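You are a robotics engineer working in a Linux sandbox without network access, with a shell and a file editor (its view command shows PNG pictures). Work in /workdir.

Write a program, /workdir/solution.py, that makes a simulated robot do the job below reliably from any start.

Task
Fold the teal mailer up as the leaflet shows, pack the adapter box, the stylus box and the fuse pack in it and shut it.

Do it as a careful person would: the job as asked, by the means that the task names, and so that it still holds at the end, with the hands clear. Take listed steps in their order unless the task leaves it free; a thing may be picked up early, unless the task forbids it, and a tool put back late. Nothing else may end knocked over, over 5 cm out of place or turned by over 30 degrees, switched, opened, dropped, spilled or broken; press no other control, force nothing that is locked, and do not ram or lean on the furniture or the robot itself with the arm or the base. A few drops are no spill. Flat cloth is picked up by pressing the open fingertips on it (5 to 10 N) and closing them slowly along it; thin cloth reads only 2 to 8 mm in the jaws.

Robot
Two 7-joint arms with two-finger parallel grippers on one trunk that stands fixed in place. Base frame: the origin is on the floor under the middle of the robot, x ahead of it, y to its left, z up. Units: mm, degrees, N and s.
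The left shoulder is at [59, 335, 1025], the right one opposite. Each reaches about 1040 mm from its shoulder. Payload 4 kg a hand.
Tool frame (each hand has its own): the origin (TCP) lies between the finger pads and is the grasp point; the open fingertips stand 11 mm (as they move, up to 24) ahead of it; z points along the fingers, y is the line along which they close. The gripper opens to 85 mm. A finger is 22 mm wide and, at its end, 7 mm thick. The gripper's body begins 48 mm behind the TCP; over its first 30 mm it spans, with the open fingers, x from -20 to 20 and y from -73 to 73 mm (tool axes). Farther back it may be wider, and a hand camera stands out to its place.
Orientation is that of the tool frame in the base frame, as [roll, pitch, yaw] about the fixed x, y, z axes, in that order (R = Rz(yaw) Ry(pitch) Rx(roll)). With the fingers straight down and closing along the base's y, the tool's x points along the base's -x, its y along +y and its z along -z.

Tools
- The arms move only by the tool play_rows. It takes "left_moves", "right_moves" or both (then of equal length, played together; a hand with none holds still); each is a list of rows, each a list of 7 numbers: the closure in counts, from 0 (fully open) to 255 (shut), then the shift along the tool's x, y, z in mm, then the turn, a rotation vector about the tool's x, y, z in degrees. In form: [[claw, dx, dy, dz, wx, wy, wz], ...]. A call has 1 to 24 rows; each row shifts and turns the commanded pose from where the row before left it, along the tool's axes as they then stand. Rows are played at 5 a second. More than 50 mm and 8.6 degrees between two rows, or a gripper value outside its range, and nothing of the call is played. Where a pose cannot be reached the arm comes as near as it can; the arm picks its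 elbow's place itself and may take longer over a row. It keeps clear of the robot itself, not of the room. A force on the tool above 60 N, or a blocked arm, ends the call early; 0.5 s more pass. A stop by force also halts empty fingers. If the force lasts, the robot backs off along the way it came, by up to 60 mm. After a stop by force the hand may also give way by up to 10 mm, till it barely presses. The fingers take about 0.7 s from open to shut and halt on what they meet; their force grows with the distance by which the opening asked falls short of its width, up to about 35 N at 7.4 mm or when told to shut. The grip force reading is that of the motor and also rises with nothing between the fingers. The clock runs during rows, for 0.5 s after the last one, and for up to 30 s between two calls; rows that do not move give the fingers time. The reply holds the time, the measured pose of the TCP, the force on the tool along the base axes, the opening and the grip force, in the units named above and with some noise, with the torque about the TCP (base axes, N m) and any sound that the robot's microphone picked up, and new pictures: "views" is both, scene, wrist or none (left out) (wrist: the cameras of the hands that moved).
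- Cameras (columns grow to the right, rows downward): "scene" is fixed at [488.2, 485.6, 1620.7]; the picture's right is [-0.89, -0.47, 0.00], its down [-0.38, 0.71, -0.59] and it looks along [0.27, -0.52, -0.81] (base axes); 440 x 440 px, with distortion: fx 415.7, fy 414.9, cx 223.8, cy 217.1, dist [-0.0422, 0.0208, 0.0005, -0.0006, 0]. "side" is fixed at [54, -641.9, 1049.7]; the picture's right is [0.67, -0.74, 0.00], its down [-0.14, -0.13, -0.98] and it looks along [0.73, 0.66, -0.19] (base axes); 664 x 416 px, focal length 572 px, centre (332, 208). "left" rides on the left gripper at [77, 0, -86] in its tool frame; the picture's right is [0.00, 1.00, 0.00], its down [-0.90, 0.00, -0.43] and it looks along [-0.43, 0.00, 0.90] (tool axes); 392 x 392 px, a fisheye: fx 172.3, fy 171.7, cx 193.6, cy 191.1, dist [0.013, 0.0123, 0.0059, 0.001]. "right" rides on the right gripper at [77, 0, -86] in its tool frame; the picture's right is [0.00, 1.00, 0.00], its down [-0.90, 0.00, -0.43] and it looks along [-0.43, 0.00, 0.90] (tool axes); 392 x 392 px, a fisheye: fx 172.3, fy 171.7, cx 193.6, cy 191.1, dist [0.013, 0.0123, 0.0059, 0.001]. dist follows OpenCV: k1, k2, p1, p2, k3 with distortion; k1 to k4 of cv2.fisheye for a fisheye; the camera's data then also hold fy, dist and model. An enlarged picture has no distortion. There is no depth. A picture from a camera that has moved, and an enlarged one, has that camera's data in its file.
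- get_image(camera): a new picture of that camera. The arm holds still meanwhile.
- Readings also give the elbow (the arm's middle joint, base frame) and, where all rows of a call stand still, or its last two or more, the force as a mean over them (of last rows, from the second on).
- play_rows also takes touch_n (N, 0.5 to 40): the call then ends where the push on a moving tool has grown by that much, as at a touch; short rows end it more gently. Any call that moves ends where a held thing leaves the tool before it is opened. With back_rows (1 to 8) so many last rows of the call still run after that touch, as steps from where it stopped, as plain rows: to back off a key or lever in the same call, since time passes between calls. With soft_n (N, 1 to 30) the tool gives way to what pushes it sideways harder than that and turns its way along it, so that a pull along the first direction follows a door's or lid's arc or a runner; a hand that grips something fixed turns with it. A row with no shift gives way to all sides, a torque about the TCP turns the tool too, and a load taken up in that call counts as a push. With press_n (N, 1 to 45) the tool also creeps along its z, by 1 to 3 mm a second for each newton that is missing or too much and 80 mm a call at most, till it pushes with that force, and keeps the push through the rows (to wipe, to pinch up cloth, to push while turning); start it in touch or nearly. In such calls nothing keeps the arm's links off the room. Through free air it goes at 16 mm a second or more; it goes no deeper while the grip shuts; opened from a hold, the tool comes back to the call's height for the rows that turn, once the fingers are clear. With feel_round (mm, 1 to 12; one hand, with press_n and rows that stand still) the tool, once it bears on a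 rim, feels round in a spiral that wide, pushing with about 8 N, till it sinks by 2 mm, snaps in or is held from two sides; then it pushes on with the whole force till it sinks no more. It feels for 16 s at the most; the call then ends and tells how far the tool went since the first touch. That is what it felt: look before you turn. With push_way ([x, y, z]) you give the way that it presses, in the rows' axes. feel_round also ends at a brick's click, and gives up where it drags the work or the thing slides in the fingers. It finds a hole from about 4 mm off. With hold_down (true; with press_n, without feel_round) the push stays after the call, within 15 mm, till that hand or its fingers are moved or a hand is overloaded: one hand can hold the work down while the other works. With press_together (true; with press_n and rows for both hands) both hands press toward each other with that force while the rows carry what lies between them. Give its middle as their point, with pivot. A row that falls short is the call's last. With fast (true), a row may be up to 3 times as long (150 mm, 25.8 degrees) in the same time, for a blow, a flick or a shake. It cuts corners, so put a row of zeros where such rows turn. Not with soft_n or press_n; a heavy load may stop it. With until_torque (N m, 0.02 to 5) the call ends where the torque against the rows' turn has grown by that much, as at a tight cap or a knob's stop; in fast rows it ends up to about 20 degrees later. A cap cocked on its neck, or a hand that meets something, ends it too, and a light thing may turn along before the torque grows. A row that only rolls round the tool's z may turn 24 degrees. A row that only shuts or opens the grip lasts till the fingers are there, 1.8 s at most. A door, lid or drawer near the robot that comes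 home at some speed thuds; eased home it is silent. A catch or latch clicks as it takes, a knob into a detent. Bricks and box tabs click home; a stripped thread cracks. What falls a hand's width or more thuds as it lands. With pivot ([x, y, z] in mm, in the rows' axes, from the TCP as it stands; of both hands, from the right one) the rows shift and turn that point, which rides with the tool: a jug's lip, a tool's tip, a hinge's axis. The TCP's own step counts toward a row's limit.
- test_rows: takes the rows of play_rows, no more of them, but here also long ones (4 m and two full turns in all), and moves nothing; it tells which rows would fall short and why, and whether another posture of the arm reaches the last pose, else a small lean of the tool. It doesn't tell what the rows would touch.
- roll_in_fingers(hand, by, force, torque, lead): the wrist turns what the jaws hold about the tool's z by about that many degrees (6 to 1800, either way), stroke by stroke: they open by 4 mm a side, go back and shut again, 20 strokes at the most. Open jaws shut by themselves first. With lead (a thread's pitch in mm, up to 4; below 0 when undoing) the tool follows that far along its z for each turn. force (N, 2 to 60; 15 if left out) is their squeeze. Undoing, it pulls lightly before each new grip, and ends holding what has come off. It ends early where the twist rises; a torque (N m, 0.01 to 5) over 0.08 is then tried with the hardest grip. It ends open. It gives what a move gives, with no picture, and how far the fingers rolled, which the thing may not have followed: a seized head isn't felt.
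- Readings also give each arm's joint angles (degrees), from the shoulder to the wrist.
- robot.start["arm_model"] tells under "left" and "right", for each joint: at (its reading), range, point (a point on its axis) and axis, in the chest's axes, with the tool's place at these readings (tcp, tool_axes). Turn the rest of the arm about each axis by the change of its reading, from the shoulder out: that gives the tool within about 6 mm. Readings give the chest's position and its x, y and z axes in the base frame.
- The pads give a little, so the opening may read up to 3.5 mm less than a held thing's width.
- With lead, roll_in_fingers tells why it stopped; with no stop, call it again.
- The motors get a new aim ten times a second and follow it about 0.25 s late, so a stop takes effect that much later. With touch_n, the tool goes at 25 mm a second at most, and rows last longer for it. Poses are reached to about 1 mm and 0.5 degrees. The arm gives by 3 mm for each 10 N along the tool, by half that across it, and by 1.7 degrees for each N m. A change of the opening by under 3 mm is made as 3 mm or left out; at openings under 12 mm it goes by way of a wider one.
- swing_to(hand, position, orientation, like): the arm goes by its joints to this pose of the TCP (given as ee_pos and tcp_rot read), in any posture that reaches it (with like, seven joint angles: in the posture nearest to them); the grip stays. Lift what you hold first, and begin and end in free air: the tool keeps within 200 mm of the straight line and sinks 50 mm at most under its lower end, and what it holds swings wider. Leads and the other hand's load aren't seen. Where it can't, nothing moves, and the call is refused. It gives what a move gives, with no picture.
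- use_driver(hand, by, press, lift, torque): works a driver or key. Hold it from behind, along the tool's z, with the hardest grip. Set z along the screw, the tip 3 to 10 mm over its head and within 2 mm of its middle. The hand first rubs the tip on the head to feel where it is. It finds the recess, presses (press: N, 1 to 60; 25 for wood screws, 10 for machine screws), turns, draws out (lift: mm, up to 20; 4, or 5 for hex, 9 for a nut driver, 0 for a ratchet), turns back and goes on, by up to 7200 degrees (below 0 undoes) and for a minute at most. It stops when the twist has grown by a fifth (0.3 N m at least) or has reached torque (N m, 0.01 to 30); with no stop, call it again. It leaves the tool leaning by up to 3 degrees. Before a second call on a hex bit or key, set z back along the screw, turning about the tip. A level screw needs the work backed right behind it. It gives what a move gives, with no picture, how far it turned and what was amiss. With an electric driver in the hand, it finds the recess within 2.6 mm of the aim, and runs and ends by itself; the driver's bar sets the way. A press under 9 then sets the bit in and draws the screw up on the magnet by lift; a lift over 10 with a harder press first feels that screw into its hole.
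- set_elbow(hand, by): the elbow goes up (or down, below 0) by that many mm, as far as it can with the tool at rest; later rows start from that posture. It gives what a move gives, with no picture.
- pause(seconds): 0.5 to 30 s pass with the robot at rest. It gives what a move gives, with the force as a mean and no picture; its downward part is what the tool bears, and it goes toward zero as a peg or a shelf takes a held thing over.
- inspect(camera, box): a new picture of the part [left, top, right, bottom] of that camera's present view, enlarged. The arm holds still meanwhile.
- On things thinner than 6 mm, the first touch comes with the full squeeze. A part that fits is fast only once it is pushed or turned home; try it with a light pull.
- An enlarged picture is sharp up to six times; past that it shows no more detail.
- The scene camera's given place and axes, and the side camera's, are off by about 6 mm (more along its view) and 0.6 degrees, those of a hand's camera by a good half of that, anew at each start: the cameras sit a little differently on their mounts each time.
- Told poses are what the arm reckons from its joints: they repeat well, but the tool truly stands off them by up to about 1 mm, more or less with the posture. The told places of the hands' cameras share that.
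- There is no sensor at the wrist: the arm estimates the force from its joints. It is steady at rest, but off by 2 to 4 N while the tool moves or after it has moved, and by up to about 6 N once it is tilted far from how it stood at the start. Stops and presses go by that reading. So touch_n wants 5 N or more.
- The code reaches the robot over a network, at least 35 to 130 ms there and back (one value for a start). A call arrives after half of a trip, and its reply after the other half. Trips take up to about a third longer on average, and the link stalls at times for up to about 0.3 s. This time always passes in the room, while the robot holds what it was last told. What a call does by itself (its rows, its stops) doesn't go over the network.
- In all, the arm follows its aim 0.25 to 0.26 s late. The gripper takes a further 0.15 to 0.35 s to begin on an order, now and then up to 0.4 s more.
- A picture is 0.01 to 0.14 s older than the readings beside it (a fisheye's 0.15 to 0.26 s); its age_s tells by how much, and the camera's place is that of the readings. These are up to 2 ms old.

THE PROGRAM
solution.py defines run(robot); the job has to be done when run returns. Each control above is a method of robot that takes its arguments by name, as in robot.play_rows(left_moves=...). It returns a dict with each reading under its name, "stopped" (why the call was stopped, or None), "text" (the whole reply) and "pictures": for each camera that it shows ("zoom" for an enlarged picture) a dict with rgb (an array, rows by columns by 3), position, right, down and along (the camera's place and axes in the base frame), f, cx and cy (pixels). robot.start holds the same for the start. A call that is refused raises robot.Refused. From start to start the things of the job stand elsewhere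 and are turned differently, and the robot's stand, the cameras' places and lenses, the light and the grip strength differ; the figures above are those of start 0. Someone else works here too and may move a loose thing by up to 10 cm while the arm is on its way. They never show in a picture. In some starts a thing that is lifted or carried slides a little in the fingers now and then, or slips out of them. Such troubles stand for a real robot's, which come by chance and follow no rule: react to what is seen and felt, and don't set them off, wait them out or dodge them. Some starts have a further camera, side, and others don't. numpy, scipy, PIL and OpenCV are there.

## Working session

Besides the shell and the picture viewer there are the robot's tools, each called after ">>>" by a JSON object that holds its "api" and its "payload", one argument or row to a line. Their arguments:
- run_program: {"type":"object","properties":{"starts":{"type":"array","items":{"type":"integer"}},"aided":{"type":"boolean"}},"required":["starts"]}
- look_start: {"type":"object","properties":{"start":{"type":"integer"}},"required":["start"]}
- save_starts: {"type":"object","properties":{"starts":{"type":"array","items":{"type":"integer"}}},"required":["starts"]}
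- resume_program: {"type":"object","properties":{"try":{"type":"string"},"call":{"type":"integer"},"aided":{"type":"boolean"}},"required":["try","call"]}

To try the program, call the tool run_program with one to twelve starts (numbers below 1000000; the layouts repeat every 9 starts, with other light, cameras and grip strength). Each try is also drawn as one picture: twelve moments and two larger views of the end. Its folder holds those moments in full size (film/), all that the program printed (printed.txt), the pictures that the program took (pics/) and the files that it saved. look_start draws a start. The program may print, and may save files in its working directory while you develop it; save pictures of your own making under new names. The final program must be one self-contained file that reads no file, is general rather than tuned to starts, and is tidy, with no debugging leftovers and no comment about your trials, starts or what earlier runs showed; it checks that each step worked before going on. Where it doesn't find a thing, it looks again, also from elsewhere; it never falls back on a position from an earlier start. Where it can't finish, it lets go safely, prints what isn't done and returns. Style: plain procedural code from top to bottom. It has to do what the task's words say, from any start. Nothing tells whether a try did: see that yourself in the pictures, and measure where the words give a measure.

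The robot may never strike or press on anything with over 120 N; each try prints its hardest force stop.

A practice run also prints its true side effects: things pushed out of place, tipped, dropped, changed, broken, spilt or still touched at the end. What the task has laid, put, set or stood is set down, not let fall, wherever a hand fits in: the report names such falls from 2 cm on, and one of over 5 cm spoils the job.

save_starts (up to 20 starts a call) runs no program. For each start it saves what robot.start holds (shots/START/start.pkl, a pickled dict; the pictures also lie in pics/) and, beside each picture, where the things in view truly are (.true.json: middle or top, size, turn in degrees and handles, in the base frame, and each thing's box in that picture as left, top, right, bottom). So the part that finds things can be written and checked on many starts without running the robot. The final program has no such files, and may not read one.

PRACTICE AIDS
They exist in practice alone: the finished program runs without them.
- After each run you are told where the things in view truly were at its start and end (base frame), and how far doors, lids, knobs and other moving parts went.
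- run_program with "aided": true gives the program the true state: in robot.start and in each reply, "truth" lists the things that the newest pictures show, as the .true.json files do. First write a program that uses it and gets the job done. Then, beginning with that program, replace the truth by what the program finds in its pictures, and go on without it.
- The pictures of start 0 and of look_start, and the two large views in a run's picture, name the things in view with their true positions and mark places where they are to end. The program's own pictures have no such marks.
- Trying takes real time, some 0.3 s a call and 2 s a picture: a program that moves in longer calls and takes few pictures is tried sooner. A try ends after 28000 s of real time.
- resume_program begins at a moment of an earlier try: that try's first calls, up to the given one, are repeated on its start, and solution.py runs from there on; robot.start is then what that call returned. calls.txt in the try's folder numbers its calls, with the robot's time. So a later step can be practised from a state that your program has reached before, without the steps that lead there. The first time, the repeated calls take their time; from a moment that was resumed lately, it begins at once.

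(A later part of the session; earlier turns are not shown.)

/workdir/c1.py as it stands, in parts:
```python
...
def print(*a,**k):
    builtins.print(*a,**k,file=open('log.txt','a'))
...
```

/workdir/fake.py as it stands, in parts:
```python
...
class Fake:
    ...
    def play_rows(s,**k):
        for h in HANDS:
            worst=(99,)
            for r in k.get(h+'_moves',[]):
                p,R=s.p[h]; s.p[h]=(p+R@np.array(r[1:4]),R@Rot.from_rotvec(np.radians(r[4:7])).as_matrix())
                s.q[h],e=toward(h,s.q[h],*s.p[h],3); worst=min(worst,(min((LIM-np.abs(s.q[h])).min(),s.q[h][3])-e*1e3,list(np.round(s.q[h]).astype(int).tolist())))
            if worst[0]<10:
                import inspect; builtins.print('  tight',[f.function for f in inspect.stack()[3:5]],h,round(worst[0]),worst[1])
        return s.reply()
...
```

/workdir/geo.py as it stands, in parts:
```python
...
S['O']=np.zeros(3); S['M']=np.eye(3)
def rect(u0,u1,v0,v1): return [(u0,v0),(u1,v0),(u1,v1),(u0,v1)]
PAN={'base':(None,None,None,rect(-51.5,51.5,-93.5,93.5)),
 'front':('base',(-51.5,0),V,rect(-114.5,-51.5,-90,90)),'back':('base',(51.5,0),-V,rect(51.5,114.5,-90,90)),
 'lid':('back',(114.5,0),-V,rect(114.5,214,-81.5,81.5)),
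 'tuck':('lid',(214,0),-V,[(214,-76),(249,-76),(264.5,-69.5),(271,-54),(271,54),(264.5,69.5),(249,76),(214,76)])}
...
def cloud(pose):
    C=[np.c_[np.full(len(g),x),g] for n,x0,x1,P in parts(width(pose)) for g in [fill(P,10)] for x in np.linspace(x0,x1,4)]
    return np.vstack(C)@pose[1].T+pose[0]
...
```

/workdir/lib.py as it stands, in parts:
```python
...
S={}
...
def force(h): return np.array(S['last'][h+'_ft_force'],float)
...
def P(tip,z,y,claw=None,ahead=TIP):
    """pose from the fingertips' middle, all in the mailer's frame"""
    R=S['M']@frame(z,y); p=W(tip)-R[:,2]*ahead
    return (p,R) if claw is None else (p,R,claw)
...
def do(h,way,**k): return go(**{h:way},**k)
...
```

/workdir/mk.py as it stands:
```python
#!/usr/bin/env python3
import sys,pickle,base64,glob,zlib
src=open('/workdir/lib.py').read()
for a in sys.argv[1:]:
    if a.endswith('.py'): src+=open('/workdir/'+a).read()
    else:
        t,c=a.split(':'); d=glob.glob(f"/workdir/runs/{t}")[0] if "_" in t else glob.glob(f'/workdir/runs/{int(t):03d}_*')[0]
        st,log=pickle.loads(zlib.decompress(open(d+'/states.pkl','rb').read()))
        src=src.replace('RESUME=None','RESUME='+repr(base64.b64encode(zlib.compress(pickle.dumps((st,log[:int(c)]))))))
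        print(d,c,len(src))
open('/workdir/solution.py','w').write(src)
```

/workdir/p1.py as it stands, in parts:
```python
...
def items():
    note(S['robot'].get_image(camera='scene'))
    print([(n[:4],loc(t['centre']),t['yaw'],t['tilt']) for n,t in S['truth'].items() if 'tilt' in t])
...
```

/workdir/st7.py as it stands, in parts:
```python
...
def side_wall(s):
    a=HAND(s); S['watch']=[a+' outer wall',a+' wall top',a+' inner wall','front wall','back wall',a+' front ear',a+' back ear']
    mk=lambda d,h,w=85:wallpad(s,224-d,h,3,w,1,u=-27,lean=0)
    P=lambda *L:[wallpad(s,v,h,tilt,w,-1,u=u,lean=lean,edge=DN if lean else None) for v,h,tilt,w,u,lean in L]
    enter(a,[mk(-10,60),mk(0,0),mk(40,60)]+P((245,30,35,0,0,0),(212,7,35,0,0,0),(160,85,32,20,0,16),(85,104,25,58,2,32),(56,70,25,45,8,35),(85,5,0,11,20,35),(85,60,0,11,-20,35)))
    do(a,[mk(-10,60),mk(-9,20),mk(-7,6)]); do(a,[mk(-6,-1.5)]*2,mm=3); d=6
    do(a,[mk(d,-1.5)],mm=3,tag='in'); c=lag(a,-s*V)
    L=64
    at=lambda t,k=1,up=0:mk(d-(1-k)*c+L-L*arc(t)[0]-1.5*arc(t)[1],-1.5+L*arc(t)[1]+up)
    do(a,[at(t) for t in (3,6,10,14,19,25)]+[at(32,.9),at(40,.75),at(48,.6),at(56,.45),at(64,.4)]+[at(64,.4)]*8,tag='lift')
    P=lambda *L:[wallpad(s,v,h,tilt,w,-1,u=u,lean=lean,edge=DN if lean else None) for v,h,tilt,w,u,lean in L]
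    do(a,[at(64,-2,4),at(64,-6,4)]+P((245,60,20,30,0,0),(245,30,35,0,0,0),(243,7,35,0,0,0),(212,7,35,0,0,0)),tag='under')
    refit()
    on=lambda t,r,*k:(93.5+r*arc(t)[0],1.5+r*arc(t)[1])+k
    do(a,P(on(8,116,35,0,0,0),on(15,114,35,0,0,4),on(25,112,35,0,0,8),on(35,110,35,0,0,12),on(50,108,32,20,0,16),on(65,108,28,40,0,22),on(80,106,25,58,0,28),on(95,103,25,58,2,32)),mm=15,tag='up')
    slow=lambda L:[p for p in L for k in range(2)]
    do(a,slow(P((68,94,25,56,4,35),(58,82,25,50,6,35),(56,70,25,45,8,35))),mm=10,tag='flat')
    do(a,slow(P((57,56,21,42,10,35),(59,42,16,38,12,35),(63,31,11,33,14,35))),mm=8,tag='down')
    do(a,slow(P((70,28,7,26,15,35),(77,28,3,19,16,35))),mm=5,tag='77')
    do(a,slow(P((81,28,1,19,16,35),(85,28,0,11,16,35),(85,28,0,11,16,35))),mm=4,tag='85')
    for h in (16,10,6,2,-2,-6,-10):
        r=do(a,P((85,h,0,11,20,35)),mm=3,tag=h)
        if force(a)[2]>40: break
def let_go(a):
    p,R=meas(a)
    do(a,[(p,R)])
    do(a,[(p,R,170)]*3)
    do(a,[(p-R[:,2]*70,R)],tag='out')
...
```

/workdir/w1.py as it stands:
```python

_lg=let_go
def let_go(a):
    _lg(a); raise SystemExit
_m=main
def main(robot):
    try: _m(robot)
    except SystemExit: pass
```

>>> {"api": "resume_program", "payload": {
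  "try": "056_start1",
  "call": 95,
  "aided": true
}}

```text
start 1: the program ran to its end; ended at 289 s after 15 calls; force stops 0; side effects: post box is still touched; post box left roll is still touched; post box left inner is still touched; picture: runs/058_start1/film.png
truly, at the start (base frame, mm): teal mailer middle [596.0, 66.0, 741.0], turned -79.0 degrees; adapter box middle [706.0, 310.0, 748.0], turned -87.0 degrees; teal mailer inside top [600.0, 67.0, 743.0], turned -79.0 degrees; stylus box middle [863.0, 270.0, 748.0], turned -74.0 degrees; fuse pack middle [708.0, -250.0, 748.0], turned -112.0 degrees; teal mailer right front ear middle [539.0, -60.0, 741.0], turned to -0.0 degrees (shut 90.0, open 0.0); teal mailer right inner wall middle [635.0, -124.0, 741.0], turned to -0.0 degrees (shut 90.0, open 0.0); teal mailer right wall top middle [628.0, -91.0, 741.0], turned to -0.0 degrees (shut 90.0, open 0.0); teal mailer right outer wall middle [621.0, -57.0, 741.0], turned to -0.0 degrees (shut 90.0, open 0.0); teal mailer left inner wall middle [558.0, 256.0, 741.0], turned to -0.0 degrees (shut 90.0, open 0.0); teal mailer left wall top middle [565.0, 223.0, 741.0], turned to -0.0 degrees (shut 90.0, open 0.0); teal mailer left front ear middle [494.0, 160.0, 741.0], turned to -0.0 degrees (shut 90.0, open 0.0); teal mailer left outer wall middle [572.0, 189.0, 741.0], turned to -0.0 degrees (shut 90.0, open 0.0); teal mailer front wall middle [515.0, 50.0, 741.0], turned to 0.0 degrees (shut 90.0, open 0.0); teal mailer right back ear middle [699.0, -28.0, 741.0], turned to 0.0 degrees (shut 90.0, open 0.0); teal mailer left back ear middle [654.0, 192.0, 741.0], turned to 0.0 degrees (shut 90.0, open 0.0)
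truly, at the end (base frame, mm): teal mailer middle [585.0, 82.0, 741.0], turned -89.0 degrees; adapter box middle [706.0, 310.0, 748.0], turned -87.0 degrees; teal mailer inside top [589.0, 82.0, 743.0], turned -89.0 degrees; stylus box middle [863.0, 270.0, 748.0], turned -74.0 degrees; fuse pack middle [708.0, -250.0, 748.0], turned -112.0 degrees; teal mailer left wall top middle [583.0, 183.0, 807.0], turned to 38.7 degrees (shut 90.0, open 0.0); teal mailer left inner wall middle [584.0, 151.0, 802.0], turned to 74.0 degrees (shut 90.0, open 0.0); teal mailer right back ear middle [619.0, -7.0, 774.0], turned to 90.4 degrees (shut 90.0, open 0.0); teal mailer left front ear middle [553.0, 172.0, 773.0], turned to 89.1 degrees (shut 90.0, open 0.0); teal mailer right front ear middle [556.0, -10.0, 773.0], turned to 85.6 degrees (shut 90.0, open 0.0); teal mailer left outer wall middle [583.0, 180.0, 773.0], turned to 81.6 degrees (shut 90.0, open 0.0); teal mailer back wall middle [640.0, 83.0, 773.0], turned to 84.5 degrees (shut 90.0, open 0.0); teal mailer front wall middle [532.0, 81.0, 773.0], turned to 86.5 degrees (shut 90.0, open 0.0); teal mailer left back ear middle [615.0, 173.0, 774.0], turned to 88.2 degrees (shut 90.0, open 0.0); teal mailer right outer wall middle [587.0, -43.0, 742.0], turned to 0.2 degrees (shut 90.0, open 0.0); teal mailer left lid wing middle [646.0, 188.0, 854.0], turned to 0.4 degrees (shut 90.0, open 0.0)
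truly, parts that move: teal mailer right front ear turns from 90 (shut) to 0 (open) degrees: -0 at the start, -25.7 to 166.3 on the way, 85.6 at the end; teal mailer right inner wall turns from 90 (shut) to 0 (open) degrees: -0 at the start, -0 to 0.3 on the way, 0.2 at the end; teal mailer right wall top turns from 90 (shut) to 0 (open) degrees: -0 at the start, -0.1 to 0.3 on the way, 0.2 at the end; teal mailer right outer wall turns from 90 (shut) to 0 (open) degrees: -0 at the start, -0.2 to 0.2 on the way, 0.2 at the end; teal mailer left inner wall turns from 90 (shut) to 0 (open) degrees: -0 at the start, -0 to 131.4 on the way, 74 at the end; teal mailer left wall top turns from 90 (shut) to 0 (open) degrees: -0 at the start, -0 to 70.1 on the way, 38.7 at the end; teal mailer left front ear turns from 90 (shut) to 0 (open) degrees: -0 at the start, -25.7 to 172 on the way, 89.1 at the end; teal mailer left outer wall turns from 90 (shut) to 0 (open) degrees: -0 at the start, -0.2 to 90.4 on the way, 81.6 at the end
#95 [flat] 268s l 4,87,82 e -1,0,0 F -2,-1,1 w46 | 87.5 16.9 77.7 86.5 84.3 90.4 89.5 | 0,1,1 y1 t0
#96 [down] 271s l 9,84,52 e 0,0,-1 F -2,1,2 w33 | 89.4 13.9 131.4 86.5 84.2 90.4 89.6 | 0,1,1 y1 t0
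#97 [77] 272s l 10,87,50 e -1,-1,-4 F -2,-2,-3 w20 | 90.4 31.0 131.3 86.5 84.3 90.0 89.9 | 1,1,1 y1 t0
#99 [85] 276s l 12,89,54 e 1,-1,0 F 2,-2,-5 w14 | 90.4 45.8 125.7 86.6 84.5 90.0 89.9 | 1,1,1 y1 t0
#100 [16] 277s l 15,90,47 e 0,0,5 F -2,0,5 w12 | 90.4 51.4 123.5 86.6 84.5 90.0 89.9 | 1,1,1 y1 t0
#101 [10] 278s l 16,90,41 e 1,0,5 F 0,-1,5 w12 | 90.4 53.7 122.3 86.6 84.5 90.0 89.9 | 1,2,1 y1 t0
#102 [6] 279s l 16,91,37 e 1,0,4 F 0,-1,4 w12 | 90.4 55.1 121.5 86.6 84.5 90.0 89.9 | 1,2,1 y1 t0
#103 [2] 280s l 16,91,36 e 1,0,8 F -3,-1,11 w12 | 90.4 56.1 120.7 86.6 84.5 90.0 89.9 | 1,2,1 y1 t0
#104 [-2] 281s l 16,91,35 e 1,0,10 F -5,-1,16 w12 | 89.8 69.2 108.4 86.6 84.5 89.5 89.5 | 2,2,1 y1 t0
#105 [-6] 282s l 16,91,35 e 1,0,14 F -5,1,22 w12 | 89.8 69.8 107.8 86.6 84.5 89.5 89.5 | 2,2,1 y1 t0
#107 [-10] 284s l 17,91,34 e 2,0,18 F -10,4,33 w11 | 89.8 70.1 107.8 86.6 84.5 89.5 89.5 | 2,2,1 y1 t0
#110 [out] 289s l -23,91,90 e 1,0,-2 F -2,-1,-1 w29 | 81.6 38.7 74.0 86.5 84.5 89.1 88.2 | 2,2,1 y1 t0
calls 110 real 55
```

```bash
cd /workdir; python3 - <<'E'
s=open('st7.py').read()
a=s.index("    for h in (16,10,6,2"); b=s.index("def let_go")
new='''    do(a,P((85,4,0,11,20,35)),mm=4,tag=4)
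    do(a,P((85,-8,0,11,20,35)),mm=3,tag=-8)
    p,R=S['cmd'][a][:2]
    do(a,[(p,R,255)]*3,tag='shut')
    do(a,[(p+[0,0,-4],R)],mm=2,tag='more')
    do(a,[(p+[0,0,-8],R)],mm=2,tag='more')
'''
open('st7.py','w').write(s[:a]+new+s[b:])
E
./mk.py poses.py ent.py st7.py w1.py 058_start1:99
```

```text
/workdir/runs/058_start1 99 1979106
```

>>> {"api": "resume_program", "payload": {
  "try": "058_start1",
  "call": 99,
  "aided": true
}}

```text
start 1: the program ran to its end; ended at 287 s after 8 calls; force stops 0; side effects: post box is still touched; picture: runs/059_start1/film.png
truly, at the start (base frame, mm): teal mailer middle [596.0, 66.0, 741.0], turned -79.0 degrees; adapter box middle [706.0, 310.0, 748.0], turned -87.0 degrees; teal mailer inside top [600.0, 67.0, 743.0], turned -79.0 degrees; stylus box middle [863.0, 270.0, 748.0], turned -74.0 degrees; fuse pack middle [708.0, -250.0, 748.0], turned -112.0 degrees; teal mailer right front ear middle [539.0, -60.0, 741.0], turned to -0.0 degrees (shut 90.0, open 0.0); teal mailer right inner wall middle [635.0, -124.0, 741.0], turned to -0.0 degrees (shut 90.0, open 0.0); teal mailer right wall top middle [628.0, -91.0, 741.0], turned to -0.0 degrees (shut 90.0, open 0.0); teal mailer right outer wall middle [621.0, -57.0, 741.0], turned to -0.0 degrees (shut 90.0, open 0.0); teal mailer left inner wall middle [558.0, 256.0, 741.0], turned to -0.0 degrees (shut 90.0, open 0.0); teal mailer left wall top middle [565.0, 223.0, 741.0], turned to -0.0 degrees (shut 90.0, open 0.0); teal mailer left front ear middle [494.0, 160.0, 741.0], turned to -0.0 degrees (shut 90.0, open 0.0); teal mailer left outer wall middle [572.0, 189.0, 741.0], turned to -0.0 degrees (shut 90.0, open 0.0); teal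 mailer front wall middle [515.0, 50.0, 741.0], turned to 0.0 degrees (shut 90.0, open 0.0); teal mailer right back ear middle [699.0, -28.0, 741.0], turned to 0.0 degrees (shut 90.0, open 0.0); teal mailer left back ear middle [654.0, 192.0, 741.0], turned to 0.0 degrees (shut 90.0, open 0.0)
truly, at the end (base frame, mm): teal mailer middle [585.0, 82.0, 741.0], turned -89.0 degrees; adapter box middle [706.0, 310.0, 748.0], turned -87.0 degrees; teal mailer inside top [589.0, 82.0, 743.0], turned -89.0 degrees; stylus box middle [863.0, 270.0, 748.0], turned -74.0 degrees; fuse pack middle [708.0, -250.0, 748.0], turned -112.0 degrees; teal mailer left wall top middle [583.0, 172.0, 806.0], turned to 71.6 degrees (shut 90.0, open 0.0); teal mailer right back ear middle [618.0, -7.0, 774.0], turned to 90.4 degrees (shut 90.0, open 0.0); teal mailer left front ear middle [553.0, 171.0, 773.0], turned to 89.5 degrees (shut 90.0, open 0.0); teal mailer right front ear middle [556.0, -10.0, 773.0], turned to 85.6 degrees (shut 90.0, open 0.0); teal mailer left inner wall middle [583.0, 168.0, 776.0], turned to 107.5 degrees (shut 90.0, open 0.0); teal mailer left outer wall middle [583.0, 175.0, 773.0], turned to 89.8 degrees (shut 90.0, open 0.0); teal mailer back wall middle [640.0, 83.0, 773.0], turned to 84.5 degrees (shut 90.0, open 0.0); teal mailer front wall middle [532.0, 81.0, 773.0], turned to 86.6 degrees (shut 90.0, open 0.0); teal mailer left back ear middle [615.0, 173.0, 774.0], turned to 89.5 degrees (shut 90.0, open 0.0); teal mailer right outer wall middle [587.0, -43.0, 742.0], turned to 0.2 degrees (shut 90.0, open 0.0); teal mailer left lid wing middle [646.0, 188.0, 854.0], turned to 0.4 degrees (shut 90.0, open 0.0)
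truly, parts that move: teal mailer right front ear turns from 90 (shut) to 0 (open) degrees: -0 at the start, -0 to 85.6 on the way, 85.6 at the end; teal mailer right inner wall turns from 90 (shut) to 0 (open) degrees: -0 at the start, -0 to -0 on the way, -0 at the end; teal mailer right wall top turns from 90 (shut) to 0 (open) degrees: -0 at the start, -0 to -0 on the way, -0 at the end; teal mailer right outer wall turns from 90 (shut) to 0 (open) degrees: -0 at the start, -0 to 0.2 on the way, 0.2 at the end; teal mailer left inner wall turns from 90 (shut) to 0 (open) degrees: -0 at the start, -0 to 131.4 on the way, 107.5 at the end; teal mailer left wall top turns from 90 (shut) to 0 (open) degrees: -0 at the start, -0 to 80.1 on the way, 71.6 at the end; teal mailer left front ear turns from 90 (shut) to 0 (open) degrees: -0 at the start, -0 to 90.4 on the way, 89.5 at the end; teal mailer left outer wall turns from 90 (shut) to 0 (open) degrees: -0 at the start, -0 to 90.4 on the way, 89.8 at the end
#99 [85] 276s l 12,89,54 e 1,-1,0 F 2,-2,-5 w14 | 90.4 45.8 125.7 86.6 84.5 90.0 89.9 | 1,1,1 y1 t0
#100 [4] 279s l 16,90,37 e 1,0,6 F -3,-1,9 w12 | 90.4 54.0 122.1 86.6 84.5 90.0 89.9 | 1,2,1 y1 t0
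#101 [-8] 280s l 16,90,34 e 1,0,16 F -8,2,26 w12 | 89.7 69.9 107.3 86.6 84.5 89.5 89.5 | 2,2,1 y1 t0
#102 [shut] 282s l 16,92,34 e 1,1,16 F -8,2,25 w9 | 89.9 70.0 110.1 86.6 84.5 89.5 89.5 | 2,2,1 y1 t0
#103 [more] 283s l 16,92,34 e 1,1,20 F -11,4,33 w9 | 89.9 71.3 108.8 86.6 84.5 89.5 89.5 | 2,2,1 y1 t0
#104 [more] 284s l 17,92,34 e 2,1,23 F -6,4,40 w10 | 89.7 77.3 103.0 86.6 84.5 89.4 89.4 | 2,2,1 y1 t0
#107 [out] 287s l -24,93,90 e -1,1,-1 F 0,-1,-2 w28 | 89.8 71.6 107.4 86.6 84.5 89.5 89.5 | 2,2,1 y1 t0
calls 107 real 15
```

```bash
cd /workdir; ./mk.py poses.py ent.py st7.py w1.py 057_start22:98
```

```text
/workdir/runs/057_start22 98 2253710
```

>>> {"api": "resume_program", "payload": {
  "try": "057_start22",
  "call": 98,
  "aided": true
}}

```text
start 22: the program ran to its end; ended at 292 s after 8 calls; force stops 0; side effects: post box is still touched; picture: runs/060_start22/film.png
truly, at the start (base frame, mm): teal mailer middle [612.0, 43.0, 741.0], turned -80.0 degrees; adapter box middle [686.0, 265.0, 748.0], turned -105.0 degrees; teal mailer inside top [616.0, 43.0, 743.0], turned -80.0 degrees; stylus box middle [774.0, 273.0, 748.0], turned -94.0 degrees; fuse pack middle [736.0, -339.0, 748.0], turned -124.0 degrees; teal mailer left inner wall middle [579.0, 234.0, 741.0], turned to -0.0 degrees (shut 90.0, open 0.0); teal mailer left wall top middle [585.0, 200.0, 741.0], turned to -0.0 degrees (shut 90.0, open 0.0); teal mailer left outer wall middle [591.0, 166.0, 741.0], turned to -0.0 degrees (shut 90.0, open 0.0); teal mailer left front ear middle [512.0, 140.0, 741.0], turned to -0.0 degrees (shut 90.0, open 0.0); teal mailer left back ear middle [673.0, 167.0, 741.0], turned to 0.0 degrees (shut 90.0, open 0.0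); teal mailer right front ear middle [551.0, -82.0, 741.0], turned to -0.0 degrees (shut 90.0, open 0.0); teal mailer right inner wall middle [645.0, -148.0, 741.0], turned to -0.0 degrees (shut 90.0, open 0.0); teal mailer right wall top middle [639.0, -115.0, 741.0], turned to -0.0 degrees (shut 90.0, open 0.0); teal mailer right outer wall middle [633.0, -81.0, 741.0], turned to -0.0 degrees (shut 90.0, open 0.0); teal mailer front wall middle [530.0, 29.0, 741.0], turned to 0.0 degrees (shut 90.0, open 0.0); teal mailer left lid wing middle [756.0, 174.0, 741.0], turned to 0.0 degrees (shut 90.0, open 0.0)
truly, at the end (base frame, mm): teal mailer middle [597.0, 61.0, 741.0], turned -92.0 degrees; adapter box middle [690.0, 260.0, 748.0], turned -104.0 degrees; teal mailer inside top [601.0, 60.0, 743.0], turned -92.0 degrees; stylus box middle [774.0, 273.0, 748.0], turned -94.0 degrees; fuse pack middle [736.0, -339.0, 748.0], turned -124.0 degrees; teal mailer left wall top middle [601.0, 151.0, 805.0], turned to 81.0 degrees (shut 90.0, open 0.0); teal mailer right back ear middle [623.0, -31.0, 772.0], turned to 89.8 degrees (shut 90.0, open 0.0); teal mailer right front ear middle [564.0, -29.0, 772.0], turned to 86.8 degrees (shut 90.0, open 0.0); teal mailer left front ear middle [571.0, 152.0, 772.0], turned to 89.4 degrees (shut 90.0, open 0.0); teal mailer left inner wall middle [601.0, 147.0, 775.0], turned to 98.3 degrees (shut 90.0, open 0.0); teal mailer left outer wall middle [601.0, 154.0, 773.0], turned to 89.6 degrees (shut 90.0, open 0.0); teal mailer back wall middle [649.0, 58.0, 773.0], turned to 88.4 degrees (shut 90.0, open 0.0); teal mailer front wall middle [545.0, 63.0, 773.0], turned to 88.4 degrees (shut 90.0, open 0.0); teal mailer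 left back ear middle [630.0, 149.0, 772.0], turned to 89.4 degrees (shut 90.0, open 0.0); teal mailer left lid wing middle [656.0, 163.0, 854.0], turned to 0.4 degrees (shut 90.0, open 0.0); teal mailer right outer wall middle [592.0, -64.0, 742.0], turned to 0.2 degrees (shut 90.0, open 0.0)
truly, parts that move: teal mailer left inner wall turns from 90 (shut) to 0 (open) degrees: -0 at the start, -0 to 108.5 on the way, 98.3 at the end; teal mailer left wall top turns from 90 (shut) to 0 (open) degrees: -0 at the start, -0 to 98.2 on the way, 81 at the end; teal mailer left outer wall turns from 90 (shut) to 0 (open) degrees: -0 at the start, -0 to 90.3 on the way, 89.6 at the end; teal mailer left front ear turns from 90 (shut) to 0 (open) degrees: -0 at the start, -0 to 89.8 on the way, 89.4 at the end; teal mailer left back ear turns from 90 (shut) to 0 (open) degrees: 0 at the start, 0 to 89.8 on the way, 89.4 at the end; teal mailer right front ear turns from 90 (shut) to 0 (open) degrees: -0 at the start, -0 to 86.8 on the way, 86.8 at the end; teal mailer right inner wall turns from 90 (shut) to 0 (open) degrees: -0 at the start, -0 to -0 on the way, -0 at the end; teal mailer right wall top turns from 90 (shut) to 0 (open) degrees: -0 at the start, -0 to -0 on the way, -0 at the end
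#98 [85] 280s l 11,89,55 e 0,-1,0 F -1,-2,1 w16 | 89.3 78.7 90.4 87.2 85.7 89.4 89.4 | 2,2,1 y-2 t0
#99 [4] 283s l 15,89,48 e 0,-1,18 F -11,1,28 w16 | 89.7 75.3 95.3 87.2 85.7 89.5 89.4 | 2,2,1 y-2 t0
#100 [-8] 284s l 18,91,34 e 3,1,16 F -7,2,25 w12 | 90.0 69.8 107.3 87.1 85.7 89.5 89.5 | 3,2,1 y-2 t0
#101 [shut] 287s l 18,93,34 e 3,2,16 F -7,2,23 w10 | 89.9 71.6 108.5 87.1 85.7 89.5 89.5 | 3,2,1 y-2 t0
#102 [more] 288s l 19,93,34 e 4,2,19 F -6,4,33 w10 | 89.8 73.7 106.5 87.1 85.7 89.5 89.5 | 3,2,1 y-2 t0
#103 [more] 289s l 19,93,33 e 4,2,23 F -8,4,36 w10 | 89.7 78.7 101.6 87.1 85.7 89.4 89.4 | 3,2,1 y-2 t0
#106 [out] 292s l -21,93,90 e 0,0,0 F 1,-2,-1 w28 | 89.6 81.0 98.3 88.4 88.4 89.4 89.4 | 3,3,1 y-2 t0
calls 106 real 16
```

```bash
cd /workdir; python3 - <<'E'
s=open('st7.py').read()
a=s.index("    do(a,P((85,4,0,11,20,35))"); b=s.index("def let_go")
new='''    do(a,P((87,18,-2,11,18,35),(88.5,4,-3,11,20,35)),mm=4,tag=4)
    for h in (-4,-8,-12,-16):
        do(a,P((88.5,h,-3,11,20,35)),mm=3,tag=h)
        if force(a)[2]>36: break
'''
open('st7.py','w').write(s[:a]+new+s[b:])
E
./mk.py poses.py ent.py st7.py w1.py 058_start1:99
```

```text
/workdir/runs/058_start1 99 1979052
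```

>>> {"api": "resume_program", "payload": {
  "try": "058_start1",
  "call": 99,
  "aided": true
}}

```text
start 1: the program ran to its end; ended at 290 s after 10 calls; force stops 0; side effects: post box is still touched; picture: runs/061_start1/film.png
truly, at the start (base frame, mm): teal mailer middle [596.0, 66.0, 741.0], turned -79.0 degrees; adapter box middle [706.0, 310.0, 748.0], turned -87.0 degrees; teal mailer inside top [600.0, 67.0, 743.0], turned -79.0 degrees; stylus box middle [863.0, 270.0, 748.0], turned -74.0 degrees; fuse pack middle [708.0, -250.0, 748.0], turned -112.0 degrees; teal mailer right front ear middle [539.0, -60.0, 741.0], turned to -0.0 degrees (shut 90.0, open 0.0); teal mailer right inner wall middle [635.0, -124.0, 741.0], turned to -0.0 degrees (shut 90.0, open 0.0); teal mailer right wall top middle [628.0, -91.0, 741.0], turned to -0.0 degrees (shut 90.0, open 0.0); teal mailer right outer wall middle [621.0, -57.0, 741.0], turned to -0.0 degrees (shut 90.0, open 0.0); teal mailer left inner wall middle [558.0, 256.0, 741.0], turned to -0.0 degrees (shut 90.0, open 0.0); teal mailer left wall top middle [565.0, 223.0, 741.0], turned to -0.0 degrees (shut 90.0, open 0.0); teal mailer left front ear middle [494.0, 160.0, 741.0], turned to -0.0 degrees (shut 90.0, open 0.0); teal mailer left outer wall middle [572.0, 189.0, 741.0], turned to -0.0 degrees (shut 90.0, open 0.0); teal mailer front wall middle [515.0, 50.0, 741.0], turned to 0.0 degrees (shut 90.0, open 0.0); teal mailer right back ear middle [699.0, -28.0, 741.0], turned to 0.0 degrees (shut 90.0, open 0.0); teal mailer left back ear middle [654.0, 192.0, 741.0], turned to 0.0 degrees (shut 90.0, open 0.0)
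truly, at the end (base frame, mm): teal mailer middle [585.0, 82.0, 741.0], turned -89.0 degrees; adapter box middle [706.0, 310.0, 748.0], turned -87.0 degrees; teal mailer inside top [589.0, 82.0, 743.0], turned -89.0 degrees; stylus box middle [863.0, 270.0, 748.0], turned -74.0 degrees; fuse pack middle [708.0, -250.0, 748.0], turned -112.0 degrees; teal mailer left wall top middle [583.0, 172.0, 804.0], turned to 93.1 degrees (shut 90.0, open 0.0); teal mailer right back ear middle [616.0, -7.0, 772.0], turned to 90.4 degrees (shut 90.0, open 0.0); teal mailer left front ear middle [554.0, 172.0, 772.0], turned to 89.4 degrees (shut 90.0, open 0.0); teal mailer right front ear middle [557.0, -10.0, 772.0], turned to 85.6 degrees (shut 90.0, open 0.0); teal mailer left inner wall middle [583.0, 168.0, 773.0], turned to 86.2 degrees (shut 90.0, open 0.0); teal mailer left outer wall middle [583.0, 176.0, 773.0], turned to 89.6 degrees (shut 90.0, open 0.0); teal mailer back wall middle [637.0, 83.0, 773.0], turned to 88.5 degrees (shut 90.0, open 0.0); teal mailer front wall middle [533.0, 81.0, 773.0], turned to 88.5 degrees (shut 90.0, open 0.0); teal mailer left back ear middle [613.0, 173.0, 772.0], turned to 89.4 degrees (shut 90.0, open 0.0); teal mailer left lid wing middle [638.0, 188.0, 854.0], turned to 0.4 degrees (shut 90.0, open 0.0); teal mailer right outer wall middle [587.0, -43.0, 742.0], turned to 0.2 degrees (shut 90.0, open 0.0)
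truly, parts that move: teal mailer right front ear turns from 90 (shut) to 0 (open) degrees: -0 at the start, -0 to 85.6 on the way, 85.6 at the end; teal mailer right inner wall turns from 90 (shut) to 0 (open) degrees: -0 at the start, -0 to -0 on the way, -0 at the end; teal mailer right wall top turns from 90 (shut) to 0 (open) degrees: -0 at the start, -0 to -0 on the way, -0 at the end; teal mailer right outer wall turns from 90 (shut) to 0 (open) degrees: -0 at the start, -0 to 0.2 on the way, 0.2 at the end; teal mailer left inner wall turns from 90 (shut) to 0 (open) degrees: -0 at the start, -0 to 131.4 on the way, 86.2 at the end; teal mailer left wall top turns from 90 (shut) to 0 (open) degrees: -0 at the start, -0 to 94.8 on the way, 93.1 at the end; teal mailer left front ear turns from 90 (shut) to 0 (open) degrees: -0 at the start, -0 to 90.4 on the way, 89.4 at the end; teal mailer left outer wall turns from 90 (shut) to 0 (open) degrees: -0 at the start, -0 to 90.4 on the way, 89.6 at the end
#99 [85] 276s l 12,89,54 e 1,-1,0 F 2,-2,-5 w14 | 90.4 45.8 125.7 86.6 84.5 90.0 89.9 | 1,1,1 y1 t0
#102 [4] 282s l 16,91,36 e 1,-2,5 F -2,-3,8 w11 | 90.4 59.6 119.4 86.6 84.5 90.0 90.0 | 2,2,1 y1 t0
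#103 [-4] 283s l 16,91,34 e 1,-1,11 F -5,-2,19 w12 <heard=click> | 89.6 80.7 99.1 86.6 84.8 89.4 89.4 | 2,2,1 y1 t0
#104 [-8] 284s l 16,91,33 e 1,-1,14 F -7,-1,24 w12 | 89.6 89.1 91.3 88.2 88.1 89.4 89.4 | 2,2,1 y1 t0
#105 [-12] 285s l 16,91,32 e 1,-1,18 F -10,0,31 w12 | 89.6 92.1 88.3 88.3 88.3 89.4 89.4 | 2,2,1 y1 t0
#106 [-16] 286s l 16,91,32 e 1,-1,21 F -11,1,38 w12 | 89.6 94.8 85.6 88.4 88.4 89.4 89.4 | 2,2,1 y1 t0
#109 [out] 290s l -23,89,90 e 1,1,0 F 1,0,-2 w28 | 89.6 93.1 86.2 88.5 88.5 89.4 89.4 | 2,2,1 y1 t0
calls 109 real 19
```

```bash
cd /workdir; ./mk.py poses.py ent.py st7.py w1.py 057_start22:98
```

```text
/workdir/runs/057_start22 98 2253656
```

>>> {"api": "resume_program", "payload": {
  "try": "057_start22",
  "call": 98,
  "aided": true
}}

```text
start 22: the program ran to its end; ended at 292 s after 9 calls; force stops 0; side effects: post box is still touched; picture: runs/062_start22/film.png
truly, at the start (base frame, mm): teal mailer middle [612.0, 43.0, 741.0], turned -80.0 degrees; adapter box middle [686.0, 265.0, 748.0], turned -105.0 degrees; teal mailer inside top [616.0, 43.0, 743.0], turned -80.0 degrees; stylus box middle [774.0, 273.0, 748.0], turned -94.0 degrees; fuse pack middle [736.0, -339.0, 748.0], turned -124.0 degrees; teal mailer left inner wall middle [579.0, 234.0, 741.0], turned to -0.0 degrees (shut 90.0, open 0.0); teal mailer left wall top middle [585.0, 200.0, 741.0], turned to -0.0 degrees (shut 90.0, open 0.0); teal mailer left outer wall middle [591.0, 166.0, 741.0], turned to -0.0 degrees (shut 90.0, open 0.0); teal mailer left front ear middle [512.0, 140.0, 741.0], turned to -0.0 degrees (shut 90.0, open 0.0); teal mailer left back ear middle [673.0, 167.0, 741.0], turned to 0.0 degrees (shut 90.0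, open 0.0); teal mailer right front ear middle [551.0, -82.0, 741.0], turned to -0.0 degrees (shut 90.0, open 0.0); teal mailer right inner wall middle [645.0, -148.0, 741.0], turned to -0.0 degrees (shut 90.0, open 0.0); teal mailer right wall top middle [639.0, -115.0, 741.0], turned to -0.0 degrees (shut 90.0, open 0.0); teal mailer right outer wall middle [633.0, -81.0, 741.0], turned to -0.0 degrees (shut 90.0, open 0.0); teal mailer front wall middle [530.0, 29.0, 741.0], turned to 0.0 degrees (shut 90.0, open 0.0); teal mailer left lid wing middle [756.0, 174.0, 741.0], turned to 0.0 degrees (shut 90.0, open 0.0)
truly, at the end (base frame, mm): teal mailer middle [597.0, 60.0, 741.0], turned -92.0 degrees; adapter box middle [690.0, 260.0, 748.0], turned -104.0 degrees; teal mailer inside top [601.0, 60.0, 743.0], turned -92.0 degrees; stylus box middle [774.0, 273.0, 748.0], turned -94.0 degrees; fuse pack middle [736.0, -339.0, 748.0], turned -124.0 degrees; teal mailer left wall top middle [601.0, 151.0, 804.0], turned to 93.5 degrees (shut 90.0, open 0.0); teal mailer right back ear middle [623.0, -31.0, 772.0], turned to 89.8 degrees (shut 90.0, open 0.0); teal mailer left front ear middle [571.0, 152.0, 772.0], turned to 89.4 degrees (shut 90.0, open 0.0); teal mailer right front ear middle [564.0, -29.0, 772.0], turned to 86.8 degrees (shut 90.0, open 0.0); teal mailer left inner wall middle [601.0, 147.0, 773.0], turned to 85.9 degrees (shut 90.0, open 0.0); teal mailer left outer wall middle [601.0, 154.0, 773.0], turned to 89.6 degrees (shut 90.0, open 0.0); teal mailer back wall middle [649.0, 58.0, 773.0], turned to 88.5 degrees (shut 90.0, open 0.0); teal mailer front wall middle [545.0, 63.0, 773.0], turned to 88.5 degrees (shut 90.0, open 0.0);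 teal mailer left back ear middle [631.0, 149.0, 772.0], turned to 89.4 degrees (shut 90.0, open 0.0); teal mailer right outer wall middle [592.0, -64.0, 742.0], turned to 0.2 degrees (shut 90.0, open 0.0); teal mailer left lid wing middle [656.0, 163.0, 854.0], turned to 0.4 degrees (shut 90.0, open 0.0)
truly, parts that move: teal mailer left inner wall turns from 90 (shut) to 0 (open) degrees: -0 at the start, -0 to 98.4 on the way, 85.9 at the end; teal mailer left wall top turns from 90 (shut) to 0 (open) degrees: -0 at the start, -0 to 98.2 on the way, 93.5 at the end; teal mailer left outer wall turns from 90 (shut) to 0 (open) degrees: -0 at the start, -0 to 90.5 on the way, 89.6 at the end; teal mailer left front ear turns from 90 (shut) to 0 (open) degrees: -0 at the start, -0 to 93.4 on the way, 89.4 at the end; teal mailer left back ear turns from 90 (shut) to 0 (open) degrees: 0 at the start, 0 to 92.3 on the way, 89.4 at the end; teal mailer right front ear turns from 90 (shut) to 0 (open) degrees: -0 at the start, -0 to 86.8 on the way, 86.8 at the end; teal mailer right inner wall turns from 90 (shut) to 0 (open) degrees: -0 at the start, -0 to -0 on the way, -0 at the end; teal mailer right wall top turns from 90 (shut) to 0 (open) degrees: -0 at the start, -0 to -0 on the way, -0 at the end
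#98 [85] 280s l 11,89,55 e 0,-1,0 F -1,-2,1 w16 | 89.3 78.7 90.4 87.2 85.7 89.4 89.4 | 2,2,1 y-2 t0
#99 [4] 283s l 15,89,49 e 0,-4,19 F -10,-2,30 w16 | 90.5 72.7 98.4 87.1 85.7 93.4 92.3 | 3,2,1 y-2 t0
#101 [-4] 285s l 17,92,32 e 2,0,10 F -3,0,16 w11 | 89.7 92.2 88.2 88.5 88.5 89.5 89.5 | 3,2,1 y-2 t0
#102 [-8] 286s l 17,92,32 e 2,0,13 F -5,0,22 w11 | 89.7 94.5 85.9 88.5 88.5 89.5 89.5 | 3,2,1 y-2 t0
#103 [-12] 287s l 17,92,32 e 2,-1,17 F -7,1,29 w11 | 89.9 94.6 85.8 88.5 88.5 89.5 89.5 | 3,2,1 y-2 t0
#104 [-16] 288s l 17,92,31 e 2,-1,21 F -9,2,34 w11 | 90.0 94.6 85.8 88.5 88.5 89.5 89.5 | 3,2,1 y-2 t0
#107 [out] 292s l -24,89,88 e -1,0,-1 F 1,-2,-1 w29 | 89.6 93.5 85.9 88.5 88.5 89.4 89.4 | 3,2,1 y-2 t0
calls 107 real 16
```

```bash
cd /workdir
cat > t8.py <<'E'
import sys,pickle,numpy as np,cv2
sys.argv=['',57,576,-1,'poses.py','ent.py','st7.py']
src=open('fake.py').read().replace("s.q[h],e=toward","POSES.append((*s.p[h],r[0],inspect.stack()[3].function+'/'+inspect.stack()[4].function)); s.q[h],e=toward").replace("import inspect; ","")
import inspect
POSES=[]
exec(src)
g=open('geo.py').read(); exec(g[g.index('def rect'):])
img=np.full((800,640,3),255,np.uint8); T=lambda P:np.round(np.c_[(P[:,0]+200)*1.0,400-P[:,1]]).astype(np.int32)
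for x in range(-200,440,50): cv2.line(img,(x+200,0),(x+200,800),(225,225,225)); cv2.putText(img,str(x),(x+200,12),0,.35,(0,0,0))
for y in range(-400,400,50): cv2.line(img,(0,400-y),(640,400-y),(225,225,225)); cv2.putText(img,str(y),(0,400-y),0,.35,(0,0,0))
for n,p in PAN.items(): cv2.fillPoly(img,[T(np.array(p[3],float))],(120,200,190))
for lim,col in ((30,(255,220,150)),(19,(220,60,60))):
  for p,R,c,f in POSES:
    if p[2]>900: continue
    C=cloud((p,R,c))-S['O']; C=C[C[:,2]<lim]
    for q in T(C): cv2.circle(img,tuple(int(k) for k in q),3,col,-1)
L={0:(615,56,619,[(742,316),(842,252),(822,-365)]),1:(596,66,576,[(706,310),(863,270),(708,-250)]),2:(615,-17,576,[(689,249),(758,260),(781,-315)]),3:(598,-29,582,[(707,247),(813,240),(864,-249)]),4:(612,42,576,[(686,264),(774,272),(736,-339)]),5:(609,-61,576,[(716,197),(803,189),(849,-390)]),6:(624,-121,576,[(566,211),(668,165),(823,-343)]),7:(630,-44,576,[(669,254),(751,260),(748,-343)]),8:(611,-17,576,[(748,164),(700,262),(761,-296)])}
yaw={0:-9,1:11,2:8,3:0,4:10,5:11,6:23,7:2,8:-9}
for k,(x,y,X,it) in L.items():
    y+=1.5*yaw[k]; s=1 if y>0 else -1
    for a,b in it:
        q=T(np.array([[a-X,(b-y)*s]]))[0]; cv2.rectangle(img,(int(q[0])-22,int(q[1])-32),(int(q[0])+22,int(q[1])+32),(0,0,200),1); cv2.putText(img,str(k),(int(q[0])-4,int(q[1])+4),0,.45,(0,0,200))
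Image.fromarray(img).save('v/g.png')
E
python3 t8.py
```

```text
done 57.0 576.0 -1 139 8.4
```

View /workdir/v/g.png

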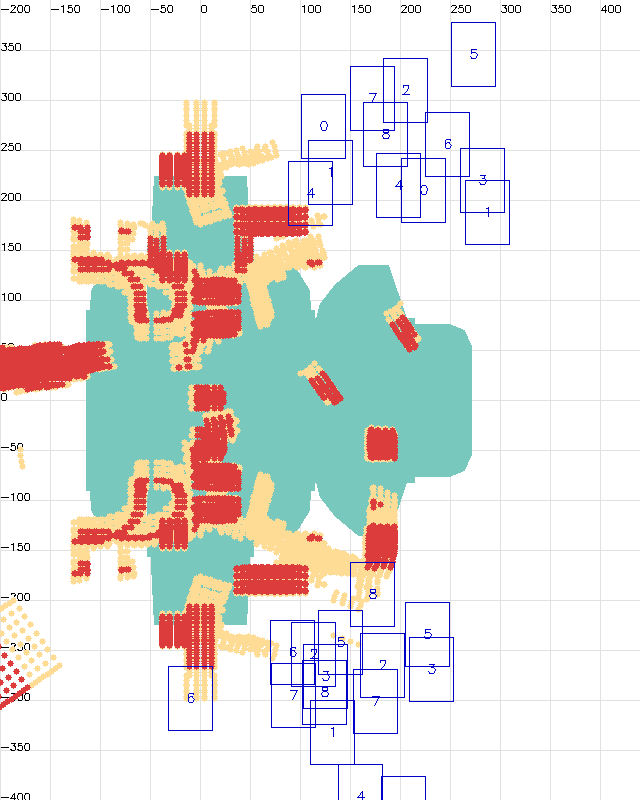

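```bash
cd /workdir; python3 - <<'E'
import pickle,zlib,numpy as np
np.set_printoptions(precision=0,suppress=True,linewidth=200)
st,log=pickle.loads(zlib.decompress(open('runs/056_start22/states.pkl','rb').read()))
r=log[-1][2]; print({k:v for k,v in r.items() if k not in('truth','pictures','text')})
st,log=pickle.loads(zlib.decompress(open('runs/056_start13/states.pkl','rb').read()))
t=0
for i,(k,a,r) in enumerate(log):
    if k=='swing_to':
        h=a['hand']; print(i+1,h[0],np.array(log[i-1][2][h+'_joint angles']),np.array(r[h+'_joint angles']),round(r['clock']-log[i-1][2]['clock']))
print(set(k for _,_,r in log for k in r)); print(set(r['stopped'] for _,_,r in log if r.get('stopped')))
E
grep -E "^#(1[89]|2[0-9]|3[01]) " runs/056_start13/log.txt | cut -c1-140; tail -3 runs/056_start22/calls.txt | cut -c1-400
```

```text
{'stopped': None, 'clock': 546.5, 'left_ee_pos': [592.3, 285.7, 939.6], 'left_tcp_rot': [-180.0, 9.9, 177.9], 'left_ft_force': [-0.2, -1.4, -1.0], 'left_torque': [0.17, -0.05, 0.16], 'left_grip_width': 40.0, 'left_gripper_force': 0.1, 'left_joint angles': [-18.2, 34.3, -37.4, 88.2, 26.6, 56.0, 156.1], 'left_elbow': [279.9, 409.0, 1374.9], 'right_ee_pos': [606.9, -167.4, 1022.8], 'right_tcp_rot': [179.8, -69.8, 88.1], 'right_ft_force': [-0.2, -0.5, -0.3], 'right_torque': [0.16, 0.29, -0.18], 'right_grip_width': 0.0, 'right_gripper_force': 30.6, 'right_joint angles': [-33.6, 52.0, -38.3, 80.6, -44.0, 68.3, 116.1], 'right_elbow': [330.0, -517.8, 1287.0], "right joints allow a turn about the tool's z of": [300.0, -130.0], 'chest position': [-0.0, 0.1, 1024.7], 'chest axes': [[1.0, 0.0, 0.0], [0.0, 1.0, 0.0], [0.0, 0.0, 1.0]], 'stops so far': '3, the hardest at 62 N'}
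1 l [  32.   45.   12.   70.  -12.   73. -110.] [-12.  47. -34.  73.  18.  65.  69.] -643
2 r [-14.  32. -52.  81.  25.  79. 142.] [ -0.  49. -34.  68.  20.  66.  60.] 5
7 r [ -0.  50. -34.  66.  20.  68.  60.] [ 38.  40.  19.  81. -12.  46. -18.] 5
9 l [-11.  47. -34.  71.  18.  66.  70.] [-14.  42. -36. 102. -21.  14.  66.] 4
30 r [-48.  55. -76. 126.  -8. -31.  38.] [-36.  40. -35.  95. -54.  52.  26.] 5
37 r [-23.  54. -27.  60. -38.  88.  21.] [  44.   22.  -34.  106. -109.  -53.  -24.] 8
46 l [-39.  45. -55.  79. -10.  66.  89.] [ 13.  24. -31.  91.  39.  52. -60.] 8
52 r [ 50.   8.  37. 123. -39.   7. -65.] [-31.  42. -31.  91. 124. -58. -66.] 9
58 r [-38.  42. -38.  98. 124. -53. -59.] [-23.  20. -35. 100. -24.  56. -84.] 8
66 r [-12.  28. -22.  85. -23.  66. -87.] [ 26.  34. -32.  77.  45.  62. -68.] 5
72 l [-31.  15. -48. 106.  30.  39. -34.] [-44.  46. -36.  86. -46.  64. 110.] 8
78 l [-51.  45. -42.  94. -46.  60. 118.] [-35.  19. -32. 100. -25.  63. -73.] 10
88 l [-25.  28. -22.  86. -23.  71. -78.] [-12.  31. -34.  75.  14.  78. -22.] 4
111 l [ 83.  22.  70. 111. -18.  26.  -9.] [  6.  27. -35.  81.  23.  69. 135.] 8
116 r [ -7.  20. -40.  97.  34.  48. -47.] [-32.  52. -36.  79. -44.  72. 117.] 9
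121 r [-32.  52. -37.  79. -44.  72. 116.] [  2.  36. -34.  67.  16.  82. -32.] 8
#19 [under] 42s r 178,-125,41 e 0,0,1 F -2,-1,-1 w50 | 22.1 0.1 -0.0 | 1,0,2 y0 t0
#21 [pinch] 47s r 178,-111,44 e 0,0,1 F 0,-4,-1 w3 | 55.0 0.1 -0.0 | 1,0,2 y0 t0
#26 [hold] 54s l 1,148,19 e 1,-1,-1 F -6,4,44 w78 | 54.7 0.0 -0.0 | 0,0,2 y0 t0
#27 [roll] 58s r 100,-114,124 e 1,-3,0 F -3,-9,1 w3 | 54.6 4.8 45.2 | -2,-1,2 y-1 t0
#28 [off] 61s r 53,-215,143 e 0,-1,0 F -5,-6,-1 w35 | 29.3 4.8 32.4 | -2,-1,2 y0 t0
#31 [under] 71s r 176,-90,53 e 1,-1,0 F -1,-7,1 w0 | 34.6 1.5 0.1 48.0 0.0 | 1,0,4 y0 t2
191 543.3 s play_rows
192 545.1 s play_rows
193 546.5 s play_rowsTraceback (most recent call last):
  File "<stdin>", line 9, in <module>
KeyError: 'left_joint angles'
```

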